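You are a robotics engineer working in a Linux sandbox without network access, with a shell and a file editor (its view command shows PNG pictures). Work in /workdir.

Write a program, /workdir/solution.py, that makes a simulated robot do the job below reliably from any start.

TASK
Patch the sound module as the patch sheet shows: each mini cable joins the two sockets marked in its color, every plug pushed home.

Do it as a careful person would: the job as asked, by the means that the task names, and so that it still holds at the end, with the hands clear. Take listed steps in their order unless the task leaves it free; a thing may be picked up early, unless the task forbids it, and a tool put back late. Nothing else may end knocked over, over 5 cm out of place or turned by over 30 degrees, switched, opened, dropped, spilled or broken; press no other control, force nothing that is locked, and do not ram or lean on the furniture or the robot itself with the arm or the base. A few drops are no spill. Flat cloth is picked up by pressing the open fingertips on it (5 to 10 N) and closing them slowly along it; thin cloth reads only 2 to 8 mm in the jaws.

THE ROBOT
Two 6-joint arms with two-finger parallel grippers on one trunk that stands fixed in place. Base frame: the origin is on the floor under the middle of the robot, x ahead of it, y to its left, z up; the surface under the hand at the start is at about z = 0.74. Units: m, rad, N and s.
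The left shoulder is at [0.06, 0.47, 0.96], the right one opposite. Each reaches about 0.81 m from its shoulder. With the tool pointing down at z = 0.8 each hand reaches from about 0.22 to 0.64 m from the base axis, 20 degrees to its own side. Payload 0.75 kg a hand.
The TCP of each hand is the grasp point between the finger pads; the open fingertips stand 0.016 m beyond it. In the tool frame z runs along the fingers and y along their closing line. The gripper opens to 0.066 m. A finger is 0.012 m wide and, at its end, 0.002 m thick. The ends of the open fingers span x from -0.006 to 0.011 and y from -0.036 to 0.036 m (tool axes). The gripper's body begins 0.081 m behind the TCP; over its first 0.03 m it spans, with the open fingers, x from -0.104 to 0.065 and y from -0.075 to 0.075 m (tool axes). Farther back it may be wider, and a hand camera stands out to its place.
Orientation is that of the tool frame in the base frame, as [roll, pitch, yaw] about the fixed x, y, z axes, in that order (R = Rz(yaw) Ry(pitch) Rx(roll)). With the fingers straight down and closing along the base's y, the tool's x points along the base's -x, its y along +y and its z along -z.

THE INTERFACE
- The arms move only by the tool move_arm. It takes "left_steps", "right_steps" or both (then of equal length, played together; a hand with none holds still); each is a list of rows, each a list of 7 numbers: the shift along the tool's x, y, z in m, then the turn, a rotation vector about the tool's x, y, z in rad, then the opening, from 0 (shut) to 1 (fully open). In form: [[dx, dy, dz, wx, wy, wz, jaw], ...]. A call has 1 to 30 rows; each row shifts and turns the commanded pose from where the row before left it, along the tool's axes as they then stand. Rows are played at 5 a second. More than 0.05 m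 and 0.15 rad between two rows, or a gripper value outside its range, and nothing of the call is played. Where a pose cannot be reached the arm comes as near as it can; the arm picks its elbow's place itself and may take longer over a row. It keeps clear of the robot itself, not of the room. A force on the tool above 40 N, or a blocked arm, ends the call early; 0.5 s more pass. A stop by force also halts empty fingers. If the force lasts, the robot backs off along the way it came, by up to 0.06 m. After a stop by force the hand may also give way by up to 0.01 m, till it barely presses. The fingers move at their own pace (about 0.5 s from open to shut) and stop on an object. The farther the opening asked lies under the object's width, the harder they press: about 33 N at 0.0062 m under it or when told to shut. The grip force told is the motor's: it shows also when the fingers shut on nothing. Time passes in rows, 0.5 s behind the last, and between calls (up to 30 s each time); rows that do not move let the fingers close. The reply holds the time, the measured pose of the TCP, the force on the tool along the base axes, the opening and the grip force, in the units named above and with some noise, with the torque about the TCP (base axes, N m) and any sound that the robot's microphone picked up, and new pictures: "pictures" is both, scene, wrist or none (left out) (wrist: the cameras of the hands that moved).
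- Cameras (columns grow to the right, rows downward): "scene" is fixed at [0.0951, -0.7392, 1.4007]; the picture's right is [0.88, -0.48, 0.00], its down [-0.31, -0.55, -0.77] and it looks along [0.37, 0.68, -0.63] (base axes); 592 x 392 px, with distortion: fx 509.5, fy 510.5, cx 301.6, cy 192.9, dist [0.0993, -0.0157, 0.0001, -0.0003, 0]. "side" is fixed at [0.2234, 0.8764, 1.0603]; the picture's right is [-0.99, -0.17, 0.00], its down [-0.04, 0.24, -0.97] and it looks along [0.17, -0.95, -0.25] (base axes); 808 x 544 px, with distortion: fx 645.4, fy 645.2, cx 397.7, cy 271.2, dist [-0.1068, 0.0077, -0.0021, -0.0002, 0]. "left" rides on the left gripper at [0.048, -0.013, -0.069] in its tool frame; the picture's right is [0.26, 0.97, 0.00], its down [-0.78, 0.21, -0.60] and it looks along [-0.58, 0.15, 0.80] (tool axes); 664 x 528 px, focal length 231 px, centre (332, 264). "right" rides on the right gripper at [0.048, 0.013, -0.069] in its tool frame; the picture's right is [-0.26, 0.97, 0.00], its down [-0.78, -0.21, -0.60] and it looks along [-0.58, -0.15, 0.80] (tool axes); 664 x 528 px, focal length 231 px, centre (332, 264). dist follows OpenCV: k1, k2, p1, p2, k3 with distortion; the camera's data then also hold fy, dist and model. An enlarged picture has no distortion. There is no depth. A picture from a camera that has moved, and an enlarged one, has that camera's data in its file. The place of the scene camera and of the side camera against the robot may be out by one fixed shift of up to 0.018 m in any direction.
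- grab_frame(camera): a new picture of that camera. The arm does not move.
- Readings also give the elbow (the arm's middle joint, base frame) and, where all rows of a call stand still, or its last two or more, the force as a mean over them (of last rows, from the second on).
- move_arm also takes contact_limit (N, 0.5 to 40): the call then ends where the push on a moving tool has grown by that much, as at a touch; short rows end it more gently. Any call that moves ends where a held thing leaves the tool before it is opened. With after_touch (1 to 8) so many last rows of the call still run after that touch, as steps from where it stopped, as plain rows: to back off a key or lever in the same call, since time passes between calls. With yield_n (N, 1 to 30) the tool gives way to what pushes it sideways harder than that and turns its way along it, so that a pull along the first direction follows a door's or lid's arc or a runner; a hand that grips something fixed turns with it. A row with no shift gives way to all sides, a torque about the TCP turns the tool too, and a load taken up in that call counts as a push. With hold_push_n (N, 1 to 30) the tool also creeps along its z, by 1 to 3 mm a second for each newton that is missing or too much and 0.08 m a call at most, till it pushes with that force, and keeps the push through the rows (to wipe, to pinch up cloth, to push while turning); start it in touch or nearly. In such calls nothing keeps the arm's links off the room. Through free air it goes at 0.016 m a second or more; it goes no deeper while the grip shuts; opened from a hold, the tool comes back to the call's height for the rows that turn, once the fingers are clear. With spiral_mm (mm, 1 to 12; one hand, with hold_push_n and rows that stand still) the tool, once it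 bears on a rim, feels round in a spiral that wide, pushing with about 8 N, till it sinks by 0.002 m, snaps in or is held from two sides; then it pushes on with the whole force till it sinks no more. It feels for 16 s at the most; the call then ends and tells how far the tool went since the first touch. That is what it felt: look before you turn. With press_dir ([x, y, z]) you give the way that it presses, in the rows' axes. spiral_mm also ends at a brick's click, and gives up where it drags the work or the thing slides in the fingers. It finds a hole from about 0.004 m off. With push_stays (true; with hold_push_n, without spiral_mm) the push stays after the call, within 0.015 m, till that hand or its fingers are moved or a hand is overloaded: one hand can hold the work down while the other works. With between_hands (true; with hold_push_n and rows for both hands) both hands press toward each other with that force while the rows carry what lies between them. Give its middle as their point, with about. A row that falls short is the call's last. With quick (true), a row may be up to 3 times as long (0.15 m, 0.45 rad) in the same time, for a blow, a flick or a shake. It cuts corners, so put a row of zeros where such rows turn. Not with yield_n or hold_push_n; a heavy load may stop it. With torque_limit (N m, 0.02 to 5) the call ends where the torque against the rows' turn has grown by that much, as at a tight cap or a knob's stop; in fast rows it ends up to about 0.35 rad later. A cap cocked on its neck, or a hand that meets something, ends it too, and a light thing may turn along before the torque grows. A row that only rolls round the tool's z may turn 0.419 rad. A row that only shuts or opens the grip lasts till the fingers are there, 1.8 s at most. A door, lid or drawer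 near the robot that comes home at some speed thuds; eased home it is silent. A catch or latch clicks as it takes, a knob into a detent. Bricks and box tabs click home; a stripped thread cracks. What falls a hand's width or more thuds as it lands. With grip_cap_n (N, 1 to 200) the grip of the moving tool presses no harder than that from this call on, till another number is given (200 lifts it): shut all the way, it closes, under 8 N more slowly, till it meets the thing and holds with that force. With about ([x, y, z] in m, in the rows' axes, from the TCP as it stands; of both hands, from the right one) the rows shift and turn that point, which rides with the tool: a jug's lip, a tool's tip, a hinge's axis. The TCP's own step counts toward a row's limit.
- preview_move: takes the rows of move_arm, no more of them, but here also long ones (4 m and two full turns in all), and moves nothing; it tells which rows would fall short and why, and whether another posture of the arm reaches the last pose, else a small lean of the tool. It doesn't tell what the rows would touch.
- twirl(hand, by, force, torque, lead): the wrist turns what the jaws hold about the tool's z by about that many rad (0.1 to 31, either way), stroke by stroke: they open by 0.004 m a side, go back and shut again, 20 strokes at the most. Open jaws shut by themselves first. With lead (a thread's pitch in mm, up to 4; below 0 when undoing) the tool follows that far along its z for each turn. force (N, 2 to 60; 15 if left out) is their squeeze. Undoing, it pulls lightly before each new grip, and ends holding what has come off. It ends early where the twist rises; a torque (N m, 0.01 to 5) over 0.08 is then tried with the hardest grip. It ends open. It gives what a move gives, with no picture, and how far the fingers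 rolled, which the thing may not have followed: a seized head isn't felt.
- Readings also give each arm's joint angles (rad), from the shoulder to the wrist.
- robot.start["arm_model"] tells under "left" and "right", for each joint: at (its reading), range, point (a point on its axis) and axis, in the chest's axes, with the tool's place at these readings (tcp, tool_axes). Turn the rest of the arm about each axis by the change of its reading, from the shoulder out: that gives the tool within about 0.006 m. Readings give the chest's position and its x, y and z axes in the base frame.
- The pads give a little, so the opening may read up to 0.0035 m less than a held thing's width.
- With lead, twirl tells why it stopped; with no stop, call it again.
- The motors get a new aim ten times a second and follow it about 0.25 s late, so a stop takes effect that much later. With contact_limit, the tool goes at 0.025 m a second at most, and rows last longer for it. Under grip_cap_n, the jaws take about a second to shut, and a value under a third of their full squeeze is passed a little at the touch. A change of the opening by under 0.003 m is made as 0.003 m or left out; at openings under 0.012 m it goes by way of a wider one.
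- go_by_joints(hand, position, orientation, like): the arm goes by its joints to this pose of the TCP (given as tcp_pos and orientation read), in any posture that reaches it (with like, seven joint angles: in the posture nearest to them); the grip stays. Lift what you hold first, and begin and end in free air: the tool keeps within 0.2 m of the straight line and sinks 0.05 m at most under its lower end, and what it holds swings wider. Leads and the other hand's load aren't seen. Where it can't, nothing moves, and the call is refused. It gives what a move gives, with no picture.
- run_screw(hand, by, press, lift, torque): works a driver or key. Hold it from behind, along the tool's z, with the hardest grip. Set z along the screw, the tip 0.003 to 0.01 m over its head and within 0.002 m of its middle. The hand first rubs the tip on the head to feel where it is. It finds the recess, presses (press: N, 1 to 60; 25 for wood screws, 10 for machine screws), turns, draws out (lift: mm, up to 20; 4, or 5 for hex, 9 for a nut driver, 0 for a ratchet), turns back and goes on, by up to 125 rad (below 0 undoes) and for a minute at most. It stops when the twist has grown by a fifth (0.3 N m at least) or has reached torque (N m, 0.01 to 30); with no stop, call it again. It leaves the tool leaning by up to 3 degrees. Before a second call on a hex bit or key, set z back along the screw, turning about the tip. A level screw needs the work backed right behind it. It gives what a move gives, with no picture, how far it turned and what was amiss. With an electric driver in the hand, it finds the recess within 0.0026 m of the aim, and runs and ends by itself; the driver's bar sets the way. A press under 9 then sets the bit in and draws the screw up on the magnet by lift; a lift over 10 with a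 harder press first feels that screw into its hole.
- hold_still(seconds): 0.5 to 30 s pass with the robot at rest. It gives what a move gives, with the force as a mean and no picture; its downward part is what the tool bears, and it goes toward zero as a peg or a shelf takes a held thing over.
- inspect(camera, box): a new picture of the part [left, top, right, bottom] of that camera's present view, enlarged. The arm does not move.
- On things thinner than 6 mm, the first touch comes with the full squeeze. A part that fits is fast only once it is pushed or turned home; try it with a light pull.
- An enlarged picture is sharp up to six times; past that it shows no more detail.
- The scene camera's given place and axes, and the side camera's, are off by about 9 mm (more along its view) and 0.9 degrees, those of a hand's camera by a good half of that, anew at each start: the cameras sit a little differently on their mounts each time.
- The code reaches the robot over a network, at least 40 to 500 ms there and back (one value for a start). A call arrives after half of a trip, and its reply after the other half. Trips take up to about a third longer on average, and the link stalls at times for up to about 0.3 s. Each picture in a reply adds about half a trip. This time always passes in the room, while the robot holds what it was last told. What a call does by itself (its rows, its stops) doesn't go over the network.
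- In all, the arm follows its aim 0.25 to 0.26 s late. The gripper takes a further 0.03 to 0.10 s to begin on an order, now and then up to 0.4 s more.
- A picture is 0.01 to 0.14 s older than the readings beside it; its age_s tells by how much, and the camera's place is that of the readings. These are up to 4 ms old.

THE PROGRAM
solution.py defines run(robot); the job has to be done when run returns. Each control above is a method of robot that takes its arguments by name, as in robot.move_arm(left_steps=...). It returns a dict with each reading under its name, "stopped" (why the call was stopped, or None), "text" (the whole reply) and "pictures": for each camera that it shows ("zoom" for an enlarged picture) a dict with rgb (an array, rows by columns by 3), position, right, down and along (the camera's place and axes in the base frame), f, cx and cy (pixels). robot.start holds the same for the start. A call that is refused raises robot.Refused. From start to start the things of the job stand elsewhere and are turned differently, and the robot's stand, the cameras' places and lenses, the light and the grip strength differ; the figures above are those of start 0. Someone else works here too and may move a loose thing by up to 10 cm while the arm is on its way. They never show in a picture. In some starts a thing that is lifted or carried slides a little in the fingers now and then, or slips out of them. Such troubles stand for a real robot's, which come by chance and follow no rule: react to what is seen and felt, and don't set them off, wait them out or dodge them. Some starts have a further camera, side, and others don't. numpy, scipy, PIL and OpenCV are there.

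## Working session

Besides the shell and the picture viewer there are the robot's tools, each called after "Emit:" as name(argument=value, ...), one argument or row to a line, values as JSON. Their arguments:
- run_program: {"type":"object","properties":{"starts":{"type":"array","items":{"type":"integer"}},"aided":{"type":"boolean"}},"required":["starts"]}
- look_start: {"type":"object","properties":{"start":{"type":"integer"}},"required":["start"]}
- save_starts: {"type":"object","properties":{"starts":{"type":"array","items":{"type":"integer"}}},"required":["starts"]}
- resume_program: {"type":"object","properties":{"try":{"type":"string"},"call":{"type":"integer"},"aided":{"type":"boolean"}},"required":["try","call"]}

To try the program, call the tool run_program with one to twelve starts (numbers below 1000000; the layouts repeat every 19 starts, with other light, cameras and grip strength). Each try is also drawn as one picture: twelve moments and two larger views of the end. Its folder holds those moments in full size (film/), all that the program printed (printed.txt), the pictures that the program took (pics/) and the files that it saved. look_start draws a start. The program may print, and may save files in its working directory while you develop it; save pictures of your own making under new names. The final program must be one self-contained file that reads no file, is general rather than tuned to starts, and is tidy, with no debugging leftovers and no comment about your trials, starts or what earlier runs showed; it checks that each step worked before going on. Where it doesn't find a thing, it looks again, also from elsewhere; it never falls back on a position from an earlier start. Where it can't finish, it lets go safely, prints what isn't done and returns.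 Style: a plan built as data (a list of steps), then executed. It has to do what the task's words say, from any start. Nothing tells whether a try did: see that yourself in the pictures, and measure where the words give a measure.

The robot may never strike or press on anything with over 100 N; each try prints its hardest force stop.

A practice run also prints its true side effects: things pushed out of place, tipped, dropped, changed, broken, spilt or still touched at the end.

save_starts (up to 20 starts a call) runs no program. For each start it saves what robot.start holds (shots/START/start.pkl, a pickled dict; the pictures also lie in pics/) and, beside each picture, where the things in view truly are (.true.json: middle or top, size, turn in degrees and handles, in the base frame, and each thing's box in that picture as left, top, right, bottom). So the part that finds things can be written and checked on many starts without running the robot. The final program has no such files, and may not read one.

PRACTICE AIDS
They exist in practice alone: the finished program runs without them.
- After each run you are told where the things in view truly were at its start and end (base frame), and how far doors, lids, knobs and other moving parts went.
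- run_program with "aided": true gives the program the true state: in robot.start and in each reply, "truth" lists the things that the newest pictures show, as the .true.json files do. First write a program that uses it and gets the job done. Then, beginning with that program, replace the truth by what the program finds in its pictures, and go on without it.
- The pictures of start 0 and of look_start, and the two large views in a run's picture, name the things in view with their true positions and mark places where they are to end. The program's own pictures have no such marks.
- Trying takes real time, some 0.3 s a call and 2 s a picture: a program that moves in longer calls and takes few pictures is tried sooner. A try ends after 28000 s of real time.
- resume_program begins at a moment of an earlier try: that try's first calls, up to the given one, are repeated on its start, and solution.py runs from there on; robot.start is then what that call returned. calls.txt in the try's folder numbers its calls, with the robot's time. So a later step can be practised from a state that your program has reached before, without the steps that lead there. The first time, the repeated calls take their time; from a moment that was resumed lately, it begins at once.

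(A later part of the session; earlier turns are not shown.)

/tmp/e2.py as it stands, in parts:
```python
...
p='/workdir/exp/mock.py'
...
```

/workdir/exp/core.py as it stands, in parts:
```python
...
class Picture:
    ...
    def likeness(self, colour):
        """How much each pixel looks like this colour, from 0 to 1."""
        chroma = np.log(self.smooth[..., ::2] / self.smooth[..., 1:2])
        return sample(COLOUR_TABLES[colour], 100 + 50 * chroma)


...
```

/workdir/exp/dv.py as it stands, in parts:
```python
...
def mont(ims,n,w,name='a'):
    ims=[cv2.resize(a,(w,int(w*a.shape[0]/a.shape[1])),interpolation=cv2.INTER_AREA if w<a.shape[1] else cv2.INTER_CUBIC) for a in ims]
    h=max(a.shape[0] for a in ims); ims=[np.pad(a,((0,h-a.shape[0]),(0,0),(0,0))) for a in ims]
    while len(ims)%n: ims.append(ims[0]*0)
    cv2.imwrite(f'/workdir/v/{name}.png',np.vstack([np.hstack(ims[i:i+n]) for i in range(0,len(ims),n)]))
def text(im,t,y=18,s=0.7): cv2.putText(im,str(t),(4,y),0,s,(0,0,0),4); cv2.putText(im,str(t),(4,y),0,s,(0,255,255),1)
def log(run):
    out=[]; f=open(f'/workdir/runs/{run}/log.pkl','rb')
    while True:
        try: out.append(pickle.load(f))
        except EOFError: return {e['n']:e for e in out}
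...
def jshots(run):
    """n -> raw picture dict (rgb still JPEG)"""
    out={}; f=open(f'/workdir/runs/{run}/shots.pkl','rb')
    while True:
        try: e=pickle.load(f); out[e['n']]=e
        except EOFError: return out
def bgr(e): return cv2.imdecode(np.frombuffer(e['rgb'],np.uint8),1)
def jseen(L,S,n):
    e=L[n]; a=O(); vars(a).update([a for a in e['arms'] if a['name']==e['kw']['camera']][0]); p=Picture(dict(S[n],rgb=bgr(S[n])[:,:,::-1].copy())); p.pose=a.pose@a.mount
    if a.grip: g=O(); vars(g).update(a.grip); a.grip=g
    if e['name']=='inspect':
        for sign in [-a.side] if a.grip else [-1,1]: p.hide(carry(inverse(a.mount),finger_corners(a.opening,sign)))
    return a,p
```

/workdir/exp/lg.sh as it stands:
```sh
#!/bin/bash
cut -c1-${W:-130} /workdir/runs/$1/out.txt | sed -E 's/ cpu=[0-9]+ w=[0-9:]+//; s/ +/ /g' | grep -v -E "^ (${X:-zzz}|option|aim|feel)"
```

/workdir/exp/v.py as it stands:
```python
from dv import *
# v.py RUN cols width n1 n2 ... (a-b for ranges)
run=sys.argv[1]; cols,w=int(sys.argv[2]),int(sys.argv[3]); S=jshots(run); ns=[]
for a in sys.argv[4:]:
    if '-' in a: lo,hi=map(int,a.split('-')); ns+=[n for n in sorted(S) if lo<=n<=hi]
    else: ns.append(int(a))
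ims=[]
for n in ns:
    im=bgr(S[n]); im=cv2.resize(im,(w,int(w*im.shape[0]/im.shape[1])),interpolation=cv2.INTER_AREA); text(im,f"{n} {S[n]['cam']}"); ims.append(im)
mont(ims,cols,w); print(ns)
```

View /workdir/v/b.png

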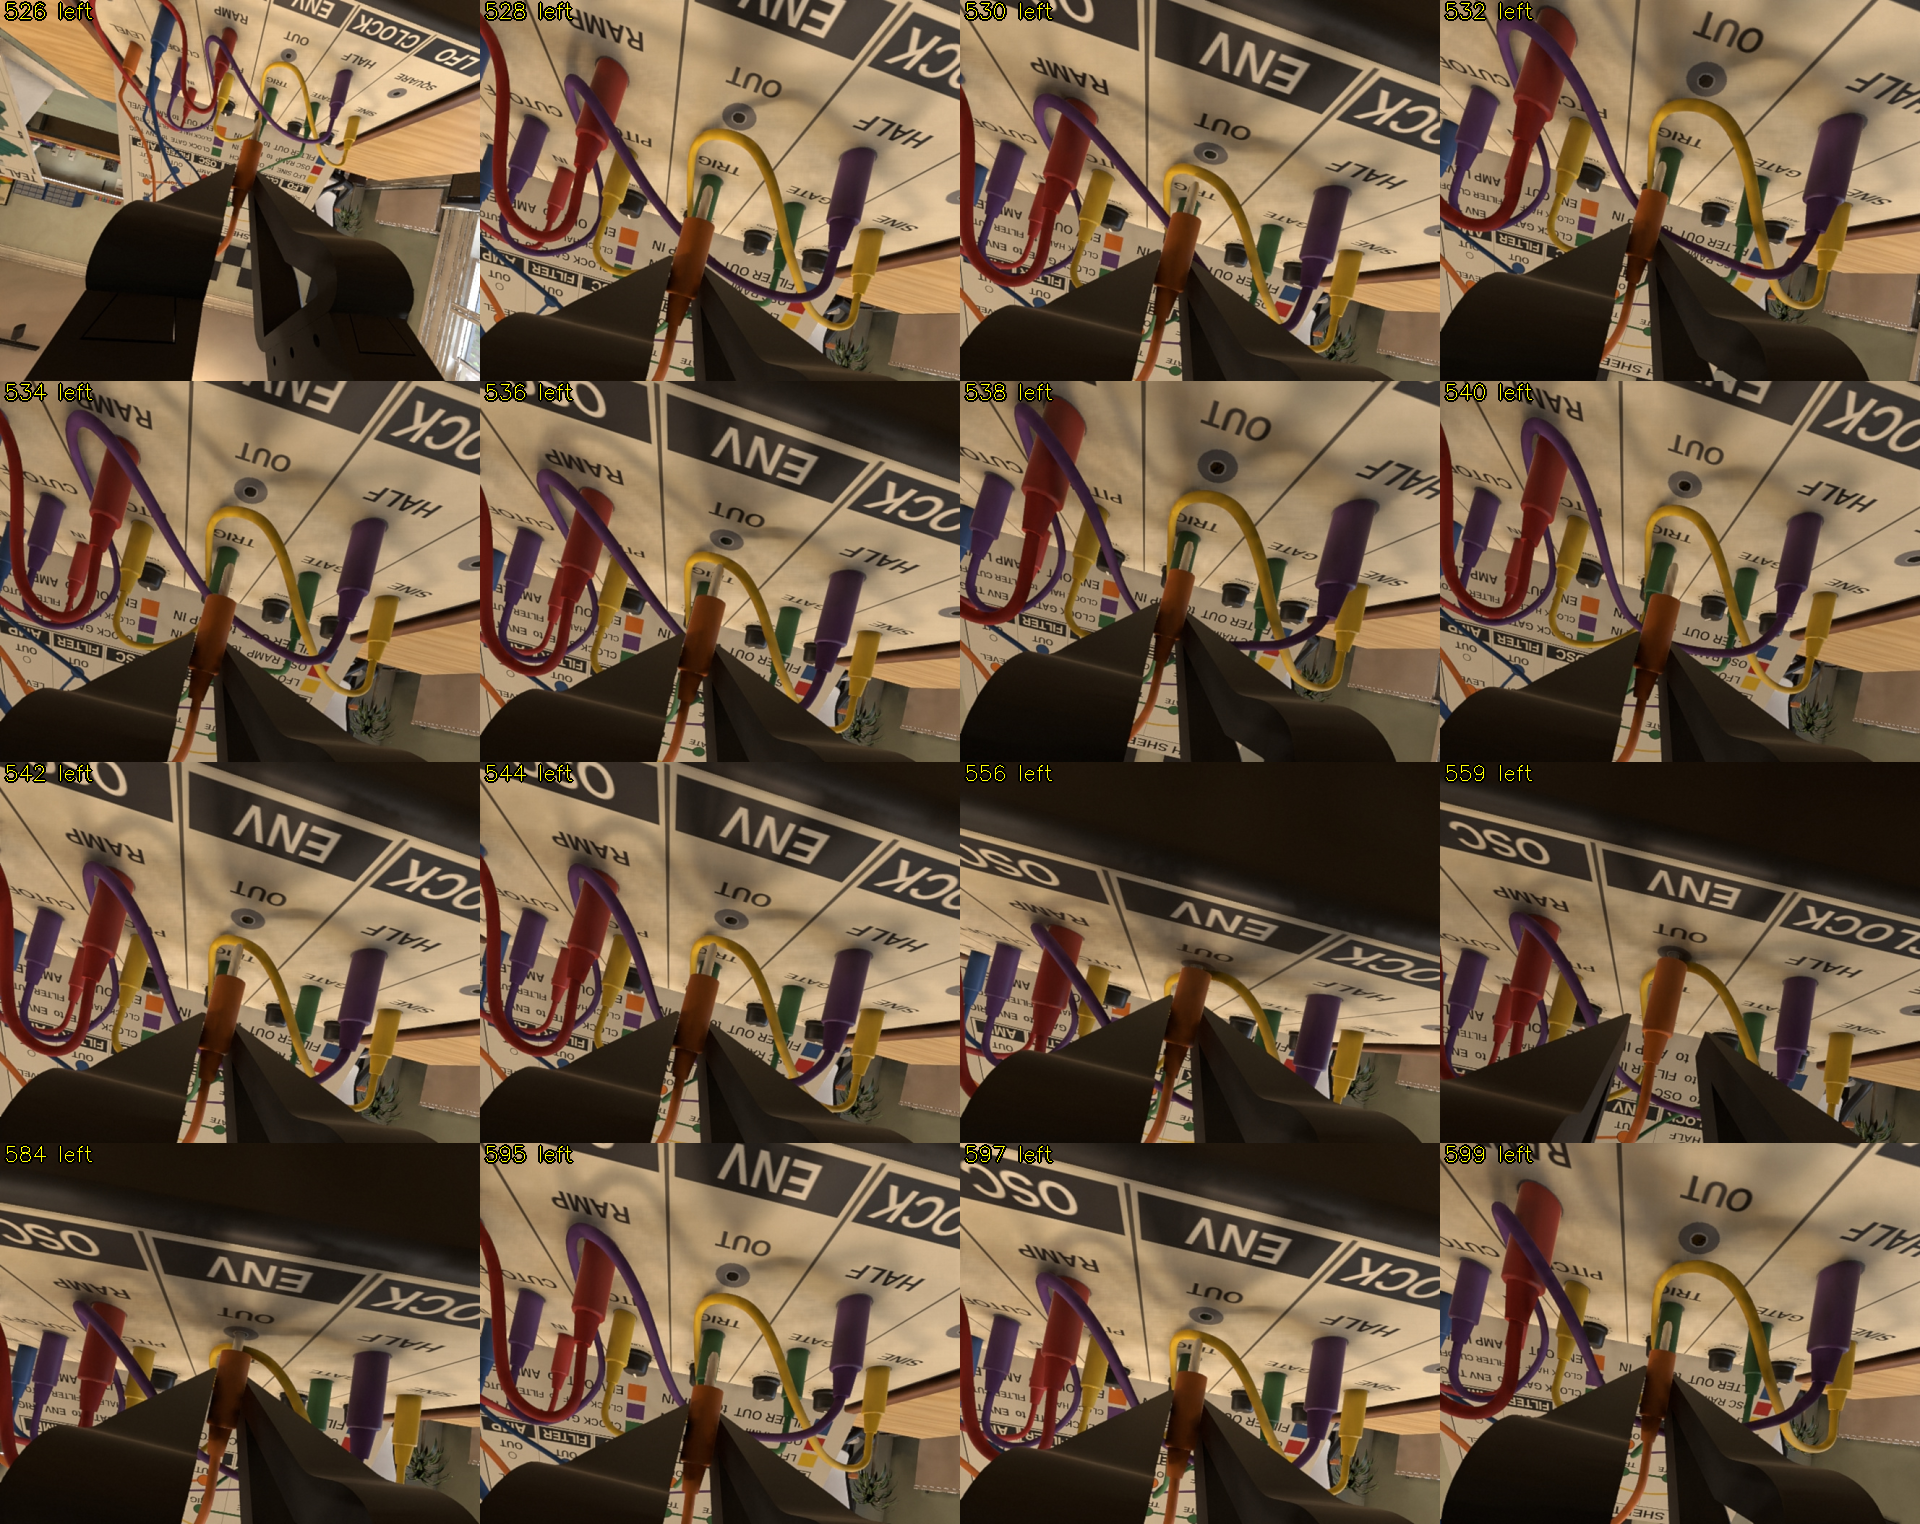

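```bash
cd /workdir/exp; python3 v.py 034_start70 4 480 406-423 441-446 455-458 466-467;  W=150 X="grip|pin" ../exp/lg.sh 034_start63 | awk '/hover .*\(0, 2\)/{c++} c>=1' | head -60; W=150 X="grip" ../exp/lg.sh 034_start69 | awk '/pick yellow/{c++} c>=1' | head -14
```

```text
[406, 408, 410, 412, 414, 416, 418, 420, 423, 443, 446, 456, 458, 466]
[817 t=1246] hover ('left', (0, 2), 48)
 hover 1.53 [-1.14 0.79 1.46 1.17 0.86 -1.94]
 panel [ 7.4 -24.3 4.6] 289 0.73
[820 t=1254] enter ('left', (0, 2), 48)
 crossing 0
 try -0.3 [0. 0. 0.] 1.5
 standing 0.95 [-2.2 -0.6 -2. ] [-3. 1.2] rim 2.3 held [ 1. -0.3 -3. ] [-1.4 2.3 4.1]
 drive 5 False [-0.9 0.5 -5. ] [ 1.3 -1.7 5.5]
 standing 0.94 [ 1.3 -0.1 -4.5] [1.9 1.4] rim 4.5 held [ 1.2 -0.1 -5. ] [ 1.3 -1.7 5.5]
[830 t=1267] push_home ('left', (0, 2), 48)
 HEARD 831 heard: snap
 drive 30 True [-0.8 0.3 -9. ] [ 0.5 -4.3 4. ]
 standing 0.76 [ 0.7 0.4 -14.2] [1.8 0.9] rim 14.3 held [ -0.4 0.1 -17.8] [ 0.5 -4.3 4. ]
[835 t=1275] look_over
 over [0.0, 0.0, 0.0, 0.0, 0.0, 0.0, 0.25, 0.0, 0.06, 0.21, 0.09, 0.06] (np.int64(296), np.float64(0.703376232504621))
 over [0.0, 0.0, 0.0, 0.99, 0.42, 0.11, 0.24, 0.35, 0.24, 0.0, 0.0, 1.0] (np.int64(321), np.float64(0.7492983993687461))
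[838 t=1278] finish
[838 t=1278] put_down
[122 t=184] pick yellow
yellow: no yellow plug was found within reach
[149 t=224] recover yellow
[149 t=224] pick yellow
 pick [1.22, inf] left [0.318 0.265 0.752] 85.0 0.024499999999999997
 flanks 0.0 0.05
 over [-16.8 4.9 -89.7] [0.3356 0.2638 0.7017] [-1. 0.02 -0.03] [ 3.8 -2.7 -1.6]
 over [ 0.4 3. -44.1] [0.3342 0.2657 0.7116] [-1. 0.03 -0. ] [-2.9 1.7 1.4]
 over [ 3.3 -1.5 8.4] [0.3288 0.2648 0.7485] [-1. 0.02 0.06] [ 0.9 -1.1 1.5]
 over [ 1.6 -1.5 -1.7] [0.3283 0.2648 0.7459] [-1. 0.02 0.05] [ 3.5 -1.6 -3. ]
 touch 12.7 short 3.4 0.7577 [-4.2 3.6 14.3]
 shut 0.0099 [-0.4 0.2 -3.7]
 resting [ 0. 0. -0.001] 210 0.9 [ 0.3 0.5 -0.5 -0.5 0.6 -0. ] 0.152
[168 t=248] swivel left
```

View /workdir/v/a.png

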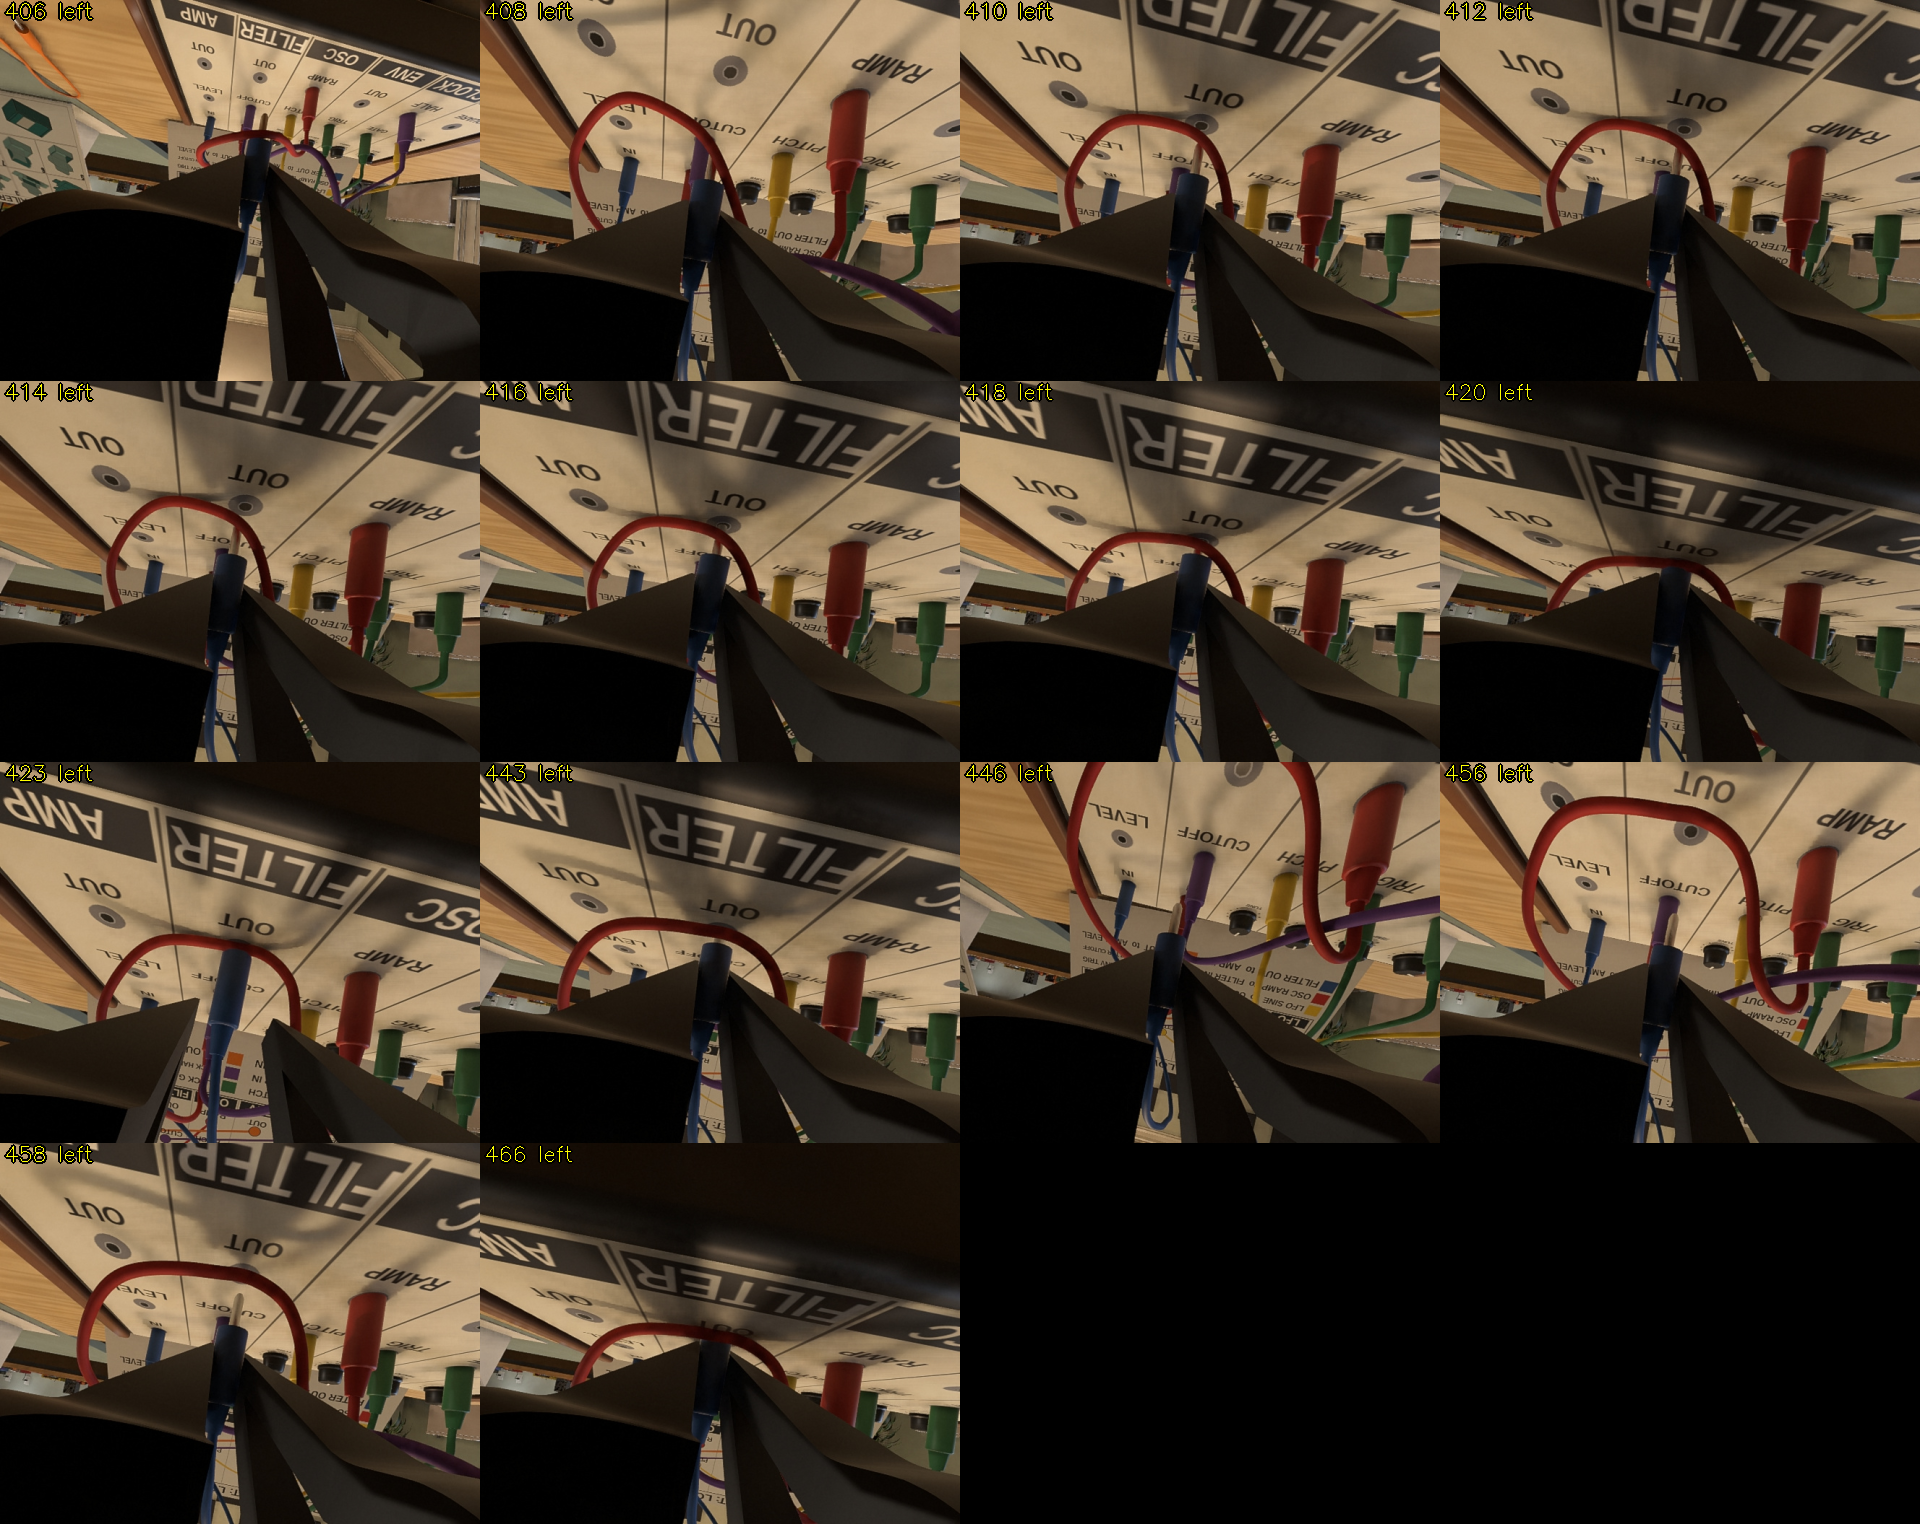

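```bash
cd /workdir/exp; cat ../src/c_picture.py; sed -n 1,209p ../src/e_plug.py
```

```text
# ------------------------------------------------------------------ pictures

# Colours as (log red/green, log blue/green).
COLOURS = {"green": (-0.29, -0.42), "yellow": (0.28, -1.12), "red": (1.0, -0.26),
           "purple": (0.38, 0.35), "blue": (-0.15, 0.19), "orange": (0.7, -0.9)}
BACKGROUND = [(0.04, -0.05), (0.12, -0.22), (0.26, -0.48), (0.38, -0.62), (0.47, -0.5), (0.3, -0.25), (0, -0.25)]


def sample(image, pixels):
    """The image's values at pixel positions of any array shape."""
    shape = pixels.shape[:-1]
    grid = np.clip(pixels, -1e4, 1e4).astype(np.float32).reshape(-1, shape[-1], 2)
    values = cv2.remap(image, grid[..., 0], grid[..., 1], cv2.INTER_LINEAR, borderMode=cv2.BORDER_REPLICATE)
    return values.reshape(shape + image.shape[2:])


def blur(image, sigma):
    return cv2.GaussianBlur(image.astype(np.float32), (0, 0), sigma)


def peaks(scores, offsets):
    """For each row of scores: the offset of its peak, between samples, and the peak's height."""
    k = np.clip(scores.argmax(1), 1, len(offsets) - 2)
    before, top, after = (scores[np.arange(len(k)), k + i] for i in (-1, 0, 1))
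    part = np.clip(0.5 * (before - after) / np.minimum(before - 2 * top + after, -1e-9), -1, 1)
    return offsets[k] + part * (offsets[1] - offsets[0]), top


def colour_tables():
    """For each colour, a table from chroma (50 cells a unit, 0 in the middle) to likeness, 0 to 1."""
    chroma = np.stack(np.meshgrid(*[np.arange(-100, 101) / 50] * 2), -1)[:, :, None]
    gaps = {name: length(chroma - np.outer((0.8, 1, 1.2), colour)).min(2) for name, colour in COLOURS.items()}
    background = length(chroma - BACKGROUND).min(2)
    rivals = {name: np.min([background] + [gaps[other] for other in gaps if other != name], 0) for name in gaps}
    return {name: np.clip(0.5 + 1.1 * (rivals[name] - gaps[name]) / (rivals[name] + gaps[name]), 0, 1).astype(np.float32)
            for name in gaps}


COLOUR_TABLES = colour_tables()


class Picture:
    """A hand camera's picture, with its pinhole model and its pose in the base frame."""

    def __init__(self, data):
        self.rgb, self.focus = data["rgb"], data["f"]
        self.centre = np.array([data["cx"], data["cy"]]) - 0.5
        self.size = np.array(self.rgb.shape[1::-1])
        axes = Rotation.from_matrix(np.transpose([data["right"], data["down"], data["along"]]))
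        self.pose = frame(axes.as_matrix(), data["position"])
        self.smooth = blur(self.rgb, 0.8) + 12
        self.level = 0.5 * (self.smooth.min(2) + self.smooth.mean(2))
        self.hidden = np.zeros(self.level.shape, np.uint8)

    def pixel(self, points):
        return points[..., :2] / np.maximum(points[..., 2:], 1e-4) * self.focus + self.centre

    def ray(self, pixels):
        slope = (pixels - self.centre) / self.focus
        return unit(np.concatenate([slope, np.ones_like(slope[..., :1])], -1))

    def slope(self, points, across):
        """How far points move across the picture, in given directions, per metre of their shift."""
        depth = points[:, 2:]
        return np.c_[across, -(across * points[:, :2]).sum(1, keepdims=True) / depth] * self.focus / depth

    def shows(self, pixels, border=1):
        return ((pixels >= border) & (pixels <= self.size - 1 - border)).all(-1)

    def hide(self, corners):
        """Mark what lies behind the hull of these points as hidden."""
        cv2.fillConvexPoly(self.hidden, cv2.convexHull(self.pixel(corners).round().astype(np.int32)), 1)

    def clear(self, pixels):
        return sample(self.hidden, pixels) == 0

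    def likeness(self, colour):
        """How much each pixel looks like this colour, from 0 to 1."""
        chroma = np.log(self.smooth[..., ::2] / self.smooth[..., 1:2])
        return sample(COLOUR_TABLES[colour], 100 + 50 * chroma)


# --------------------------------------------------------------------- plugs
# A plug's frame has its origin at the pin's tip and its z along the pin, away from the cable.

PIN, BARREL_END, PLUG_END = 0.014, 0.040, 0.050
PIN_RADIUS, BARREL_RADIUS = 0.00175, 0.0055
PLUG_MIDDLE = 0.027


def plug_frame(point, axis, back=0.0):
    """The frame of a plug whose axis passes through point, so far back from its tip."""
    return frame(aligning(Z, axis), point + back * axis)


def on_axis(plug, back):
    return plug[:3, 3] - np.multiply.outer(back, plug[:3, 2])


def near_rim(plug, eye):
    """The point of the barrel's front rim that is nearest to the eye."""
    middle = on_axis(plug, PIN)
    return middle + BARREL_RADIUS * np.cross(plug[:3, 2], unit(np.cross(eye - middle, plug[:3, 2])))


def plug_radius(back):
    return np.interp(back, (0, 0.0025, PIN, PIN + 1e-6, BARREL_END, BARREL_END + 1e-6, PLUG_END, PLUG_END + 1e-6),
                     (0.001, PIN_RADIUS, PIN_RADIUS, BARREL_RADIUS, BARREL_RADIUS, 0.0045, 0.0028, PIN_RADIUS))


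# Points of a plug's outline: how far back they lie, their angle round the axis from its near side, which way is
# outward (aside, ahead), and whether the plug's colour ends there.
BACKS, ROUND, ASIDE, AHEAD, COLOURED = np.transpose(
    [(back, sign * angle * DEG, sign * aside, ahead, coloured) for backs, angles, aside, ahead, coloured in (
        ([PIN + 2e-6], [25, 45, 62], 0, 1, 1),  # the front rim, against what is behind it
        ([PIN + 2e-6], [25, 45, 62], 0, 1, 0),  # its near arc, where the front face shows
        ([*np.linspace(0.0155, 0.0385, 9), 0.042, 0.045, 0.048], [90], 1, 0, 1),  # barrel and cone
        ([BARREL_END], [20, 45, 70], 0, -1, 0),  # the rear rim
        ([0.0035, 0.0065, 0.0095], [90], 1, 0, 0),  # the pin
        ([0.0012], [90], 1, 0.3, 0), ([0], [15, 45], 0, 1, 0))  # its tip
     for back in backs for angle in angles for sign in (-1, 1)])
RADII = plug_radius(BACKS)
WITHIN = np.r_[6:12, 6:len(BACKS)]  # the points within which the colour is looked for: the front face may be dark


def outline_pixels(picture, tips, axes):
    """The outline of a plug, or of each of a stack, and steps of a millimetre outward from it."""
    tips, axes = tips[..., None, :], axes[..., None, :]
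    side = unit(np.cross(axes, tips))
    near, middles = np.cross(axes, side), tips - BACKS[:, None] * axes
    far_arc = (AHEAD == 1) & ((COLOURED > 0) | (BACKS == 0)) & ((middles * axes).sum(-1) < 0)
    nearness = np.where(ASIDE, (RADII / abs((tips * near).sum(-1))).clip(0, 1), np.cos(ROUND) * np.where(far_arc, -1, 1))
    points = middles + RADII[:, None] * (np.sin(ROUND)[:, None] * side + nearness[..., None] * near)
    seen = picture.pixel(points)
    outward = unit(picture.pixel(points + 0.001 * (ASIDE[:, None] * side + AHEAD[:, None] * axes)) - seen)
    return seen, outward * 0.001 * picture.focus / length(middles)[..., None]


def contrast(picture, pixels, steps):
    """How unlike the picture is a step before and a step behind each pixel."""
    before, behind = sample(picture.smooth, pixels - steps), sample(picture.smooth, pixels + steps)
    return np.sqrt(2 * abs(before - behind).sum(-1) / (before + behind).sum(-1)).clip(0, 0.8)


def plug_merits(picture, likeness, tips, axes):
    """How well each of a stack of plugs agrees with the picture's edges and colours; about 1 for a true one."""
    seen, outward = outline_pixels(picture, tips, axes)
    pixel = 1 / np.median(length(outward))
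    edges = sum(contrast(picture, seen, step * outward) for step in (max(0.12, 0.6 * pixel), max(0.4, 1.2 * pixel)))
    gate = sample(likeness, seen - 2 * outward)[..., WITHIN] - sample(likeness, seen + 1.2 * outward)
    merits = np.where(COLOURED, 0.7 * gate + edges * (0.4 + 0.55 * gate.clip(0)), 0.65 * edges)
    return np.where(picture.shows(seen) & picture.clear(seen), merits, 0.4 + 0.45 * COLOURED).mean(-1)


def varied(plug, shifts, tilts):
    """Tips and axes of a plug whose middle is shifted and whose axis is tilted by these vectors."""
    axes = unit(plug[:3, 2] + tilts)
    return on_axis(plug, PLUG_MIDDLE) + shifts + PLUG_MIDDLE * axes, axes


def search_plug(picture, likeness, plug, ranges):
    """The plug near a guess that agrees best with the picture, found by differential evolution, and its merit.

    ranges are three vectors by which the guess may be shifted and two by which it may be tilted.
    """
    def placed(tries):
        return varied(plug, tries[..., :3] @ ranges[:3], tries[..., 3:] @ ranges[3:])

    def merits(tries):
        return plug_merits(picture, likeness, *placed(tries)) - 0.03 * length(tries) ** 2

    chance, crowd = np.random.default_rng(0), 100
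    tries = chance.uniform(-1, 1, (8 * crowd, 5))
    scores = merits(tries)
    tries, scores = tries[np.argsort(-scores)[:crowd]], np.sort(scores)[::-1][:crowd]
    for _ in range(36):
        a, b, leader = chance.integers([[crowd], [crowd], [crowd // 6]], size=(3, crowd))
        rivals = tries + chance.uniform(0.3, 0.9, (crowd, 1)) * (tries[np.argsort(-scores)[leader]] - tries + tries[a] - tries[b])
        rival_scores = merits(rivals)
        tries, scores = np.where((rival_scores > scores)[:, None], rivals, tries), np.maximum(rival_scores, scores)
    return plug_frame(*placed(tries[scores.argmax()])), scores.max()


def find_tip(picture, plug):
    """The pixel of the middle of the pin's tip, from its chamfered outline; None unless that is plain to see."""
    axis, side = plug[:3, 2], unit(np.cross(plug[:3, 2], plug[:3, 3]))
    near = np.cross(axis, side)
    backs, signs = combinations(np.array([0.0004, 0.001, 0.0016, 0.0022, 0.003]), (-1, 1))
    points = np.vstack([on_axis(plug, backs) + np.outer(signs * plug_radius(backs), side),
                        plug[:3, 3] + np.outer((-0.0005, 0, 0.0005), side) + 0.0009 * np.sign(plug[:3, 3] @ axis) * near])
    steps = 0.0003 * np.vstack([np.outer(signs, side) + 0.3 * axis, [axis] * 3])
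    onward, aside = np.linspace(-0.0016, 0.0016, 17), np.linspace(-0.0008, 0.0008, 9)
    points = points + np.outer(onward, axis)[:, None, None] + np.outer(aside, side)[:, None]
    scores = contrast(picture, picture.pixel(points), picture.pixel(points + steps) - picture.pixel(points)).clip(0, 0.6).mean(2)
    (onward,), (strength,) = peaks(scores.max(1)[None], onward)
    (aside,), _ = peaks(scores.max(0)[None], aside)
    seen = picture.pixel(plug[:3, 3] + onward * axis + aside * side)
    return seen if strength > 0.35 and abs(onward) < 0.0013 and picture.shows(seen, 3) else None


def refined(picture, plug, whole):
    """A plug that is nearly right, pulled onto the edges nearest to its outline; whole means that its tip shows."""
    def placed(step):
        return varied(plug, 0.0015 * step[:3], 0.03 * plug[:3, :2] @ step[3:])

    step, offsets = np.zeros(5), np.linspace(-1, 1, 21)
    for _ in range(2):
        seen, outward = outline_pixels(picture, *placed(step))
        scale, outward = length(outward).mean(), unit(outward)
        span, noise = max(0.6 * scale, 2), 0.25 + 0.05 * scale
        lines = seen[:, None] + outward[:, None] * span * offsets[:, None]
        offset, strength = peaks(contrast(picture, lines, outward[:, None] * max(0.05 * scale, 0.7)) * (1 - 0.3 * offsets ** 2), offsets)
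        found = seen + outward * (offset * span)[:, None]
        usable = picture.shows(seen, 3) & picture.clear(seen) & (strength > 0.15) & (BACKS > (0.002 if whole else 0.008))
        tip = find_tip(picture, plug_frame(*placed(step))) if whole and scale > 2 else None

        def misses(step):
            across = ((outline_pixels(picture, *placed(step))[0] - found) * outward).sum(1)
            return np.r_[across / noise, (0, 0) if tip is None else (picture.pixel(placed(step)[0]) - tip) / noise, step]

        for width in (4, 2.5, 1.5):
            miss = misses(step)
            slopes = np.transpose([100 * (misses(step + nudge) - miss) for nudge in np.eye(5) / 100])
            pull = slopes.T * np.r_[usable * (0.12 + 0.18 * COLOURED) / (1 + (miss[:-7] / width) ** 2) ** 2, 0.6, 0.6, np.ones(5)]
            step = step - np.linalg.solve(pull @ slopes, pull @ miss)
    refined.last = tip  # DEV
    return plug_frame(*placed(step))


def softened(picture, likeness, plug):
    """A colour's likeness, blurred to suit a plug's distance. Deep shade may be of any colour."""
    shade = 0.5 * np.clip((45 - picture.level) / 20, 0, 1)
    return blur(np.maximum(likeness, shade), 0.0005 * picture.focus / length(plug[:3, 3]))


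def fit_plug(picture, likeness, plug, ranges, whole=True):
    """A plug's frame in the camera and its merit, searched for around a guess."""
    plug, merit = search_plug(picture, softened(picture, likeness, plug), plug, ranges)
    fit_plug.rough = plug  # DEV
    return refined(picture, plug, whole), merit


def view_ranges(plug, depth, tilt):
    """Search ranges for a plug whose place in the picture is known better than its depth and its tilt."""
    sight = unit(on_axis(plug, PLUG_MIDDLE))
    side = unit(np.cross(plug[:3, 2], sight))
    return np.array([0.003 * side, 0.007 * np.cross(side, sight), depth * sight, 0.25 * side, tilt * np.cross(side, plug[:3, 2])])


@functools.cache
def plug_template(angle, cell):
    """Weights that reward a plug's colour on its body and punish it around; centred on its middle."""
    half = int(0.034 / cell) + 1
    x, y = (np.indices((6 * half + 3,) * 2) - (3 * half + 1)) * cell / 3
    back = PLUG_MIDDLE - x * np.cos(angle) - y * np.sin(angle)
    aside = abs(y * np.cos(angle) - x * np.sin(angle))
    body = (back > PIN) & (back < 0.058) & (aside < plug_radius(back))
    around = (back > 0.005) & (back < 0.058) & (aside < 0.0095) & ((back < PIN - 0.001) | (aside > plug_radius(back) + 0.001))
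    weights = (body / body.sum() - around / around.sum()).astype(np.float32)
    return 9 * cv2.resize(weights, (2 * half + 1,) * 2, interpolation=cv2.INTER_AREA)


def spot_plugs(picture, likeness, plane, spread, swing, scales):
    """Rough frames of plug-shaped patches in a plane, the likeliest first.

    They lie within spread of the plane's origin and point within swing of its x.
    """
    cell = 0.0014
    axis = np.arange(-spread - 0.035, spread + 0.035, cell)
    x, y = np.meshgrid(axis, axis, indexing="ij")
    points = carry(plane, np.stack([x, y, 0 * x], -1))
    pixels = picture.pixel(points)
    soft = blur(likeness, max(0.3, 0.4 * cell * picture.focus / length(plane[:3, 3])))
    flat = sample(soft, pixels) * picture.shows(pixels) * (np.hypot(x, y) < spread + 0.035)
    rows, columns = np.nonzero(blur(flat, 2) > 0.55)
    if not len(rows):
        return []
    window = np.s_[max(0, rows.min() - 25):rows.max() + 25, max(0, columns.min() - 25):columns.max() + 25]
    flat, points = flat[window], points[window]
    angles = np.arange(-swing, swing + 0.01, 12 * DEG)
    kinds = list(itertools.product(angles, scales))
    scores = np.array([cv2.filter2D(flat, -1, plug_template(angle, cell / scale)) for angle, scale in kinds])
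    best = scores.max(0)
    tops = np.argwhere((best == cv2.dilate(best, np.ones((13, 13)))) & (best > 0.33))
    plugs = []
    for i, j in tops[np.argsort(-best[tuple(tops.T)])[:4]]:
        angle, scale = kinds[scores[:, i, j].argmax()]
        plugs.append(plug_frame(points[i, j] / scale, plane[:3, :3] @ about(Z, angle)[:, 0], PLUG_MIDDLE))
    return plugs
```

```bash
cd /workdir/exp; cat > vl.py <<'EOF'
from dv import *
# vl.py width run:n:colour ...
w=int(sys.argv[1]); ims=[]; cache={}
for a in sys.argv[2:]:
    run,n,c=a.split(':'); run='034_start'+run if len(run)<5 else run; n=int(n)
    if run not in cache: cache[run]=log(run),jshots(run)
    L,S=cache[run]; n=min(k for k in S if k>=n and S[k]['cam']!='scene'); arm,p=jseen(L,S,n); im=bgr(S[n]); text(im,f'{run} {n} {c}')
    ims+=[im,cv2.cvtColor((p.likeness(c)*255).astype(np.uint8),cv2.COLOR_GRAY2BGR)]
mont(ims,4,w)
EOF
python3 vl.py 450 63:838:blue 66:274:blue 66:356:blue 69:124:yellow 69:150:yellow 69:152:yellow
```

```text
(no output)
```

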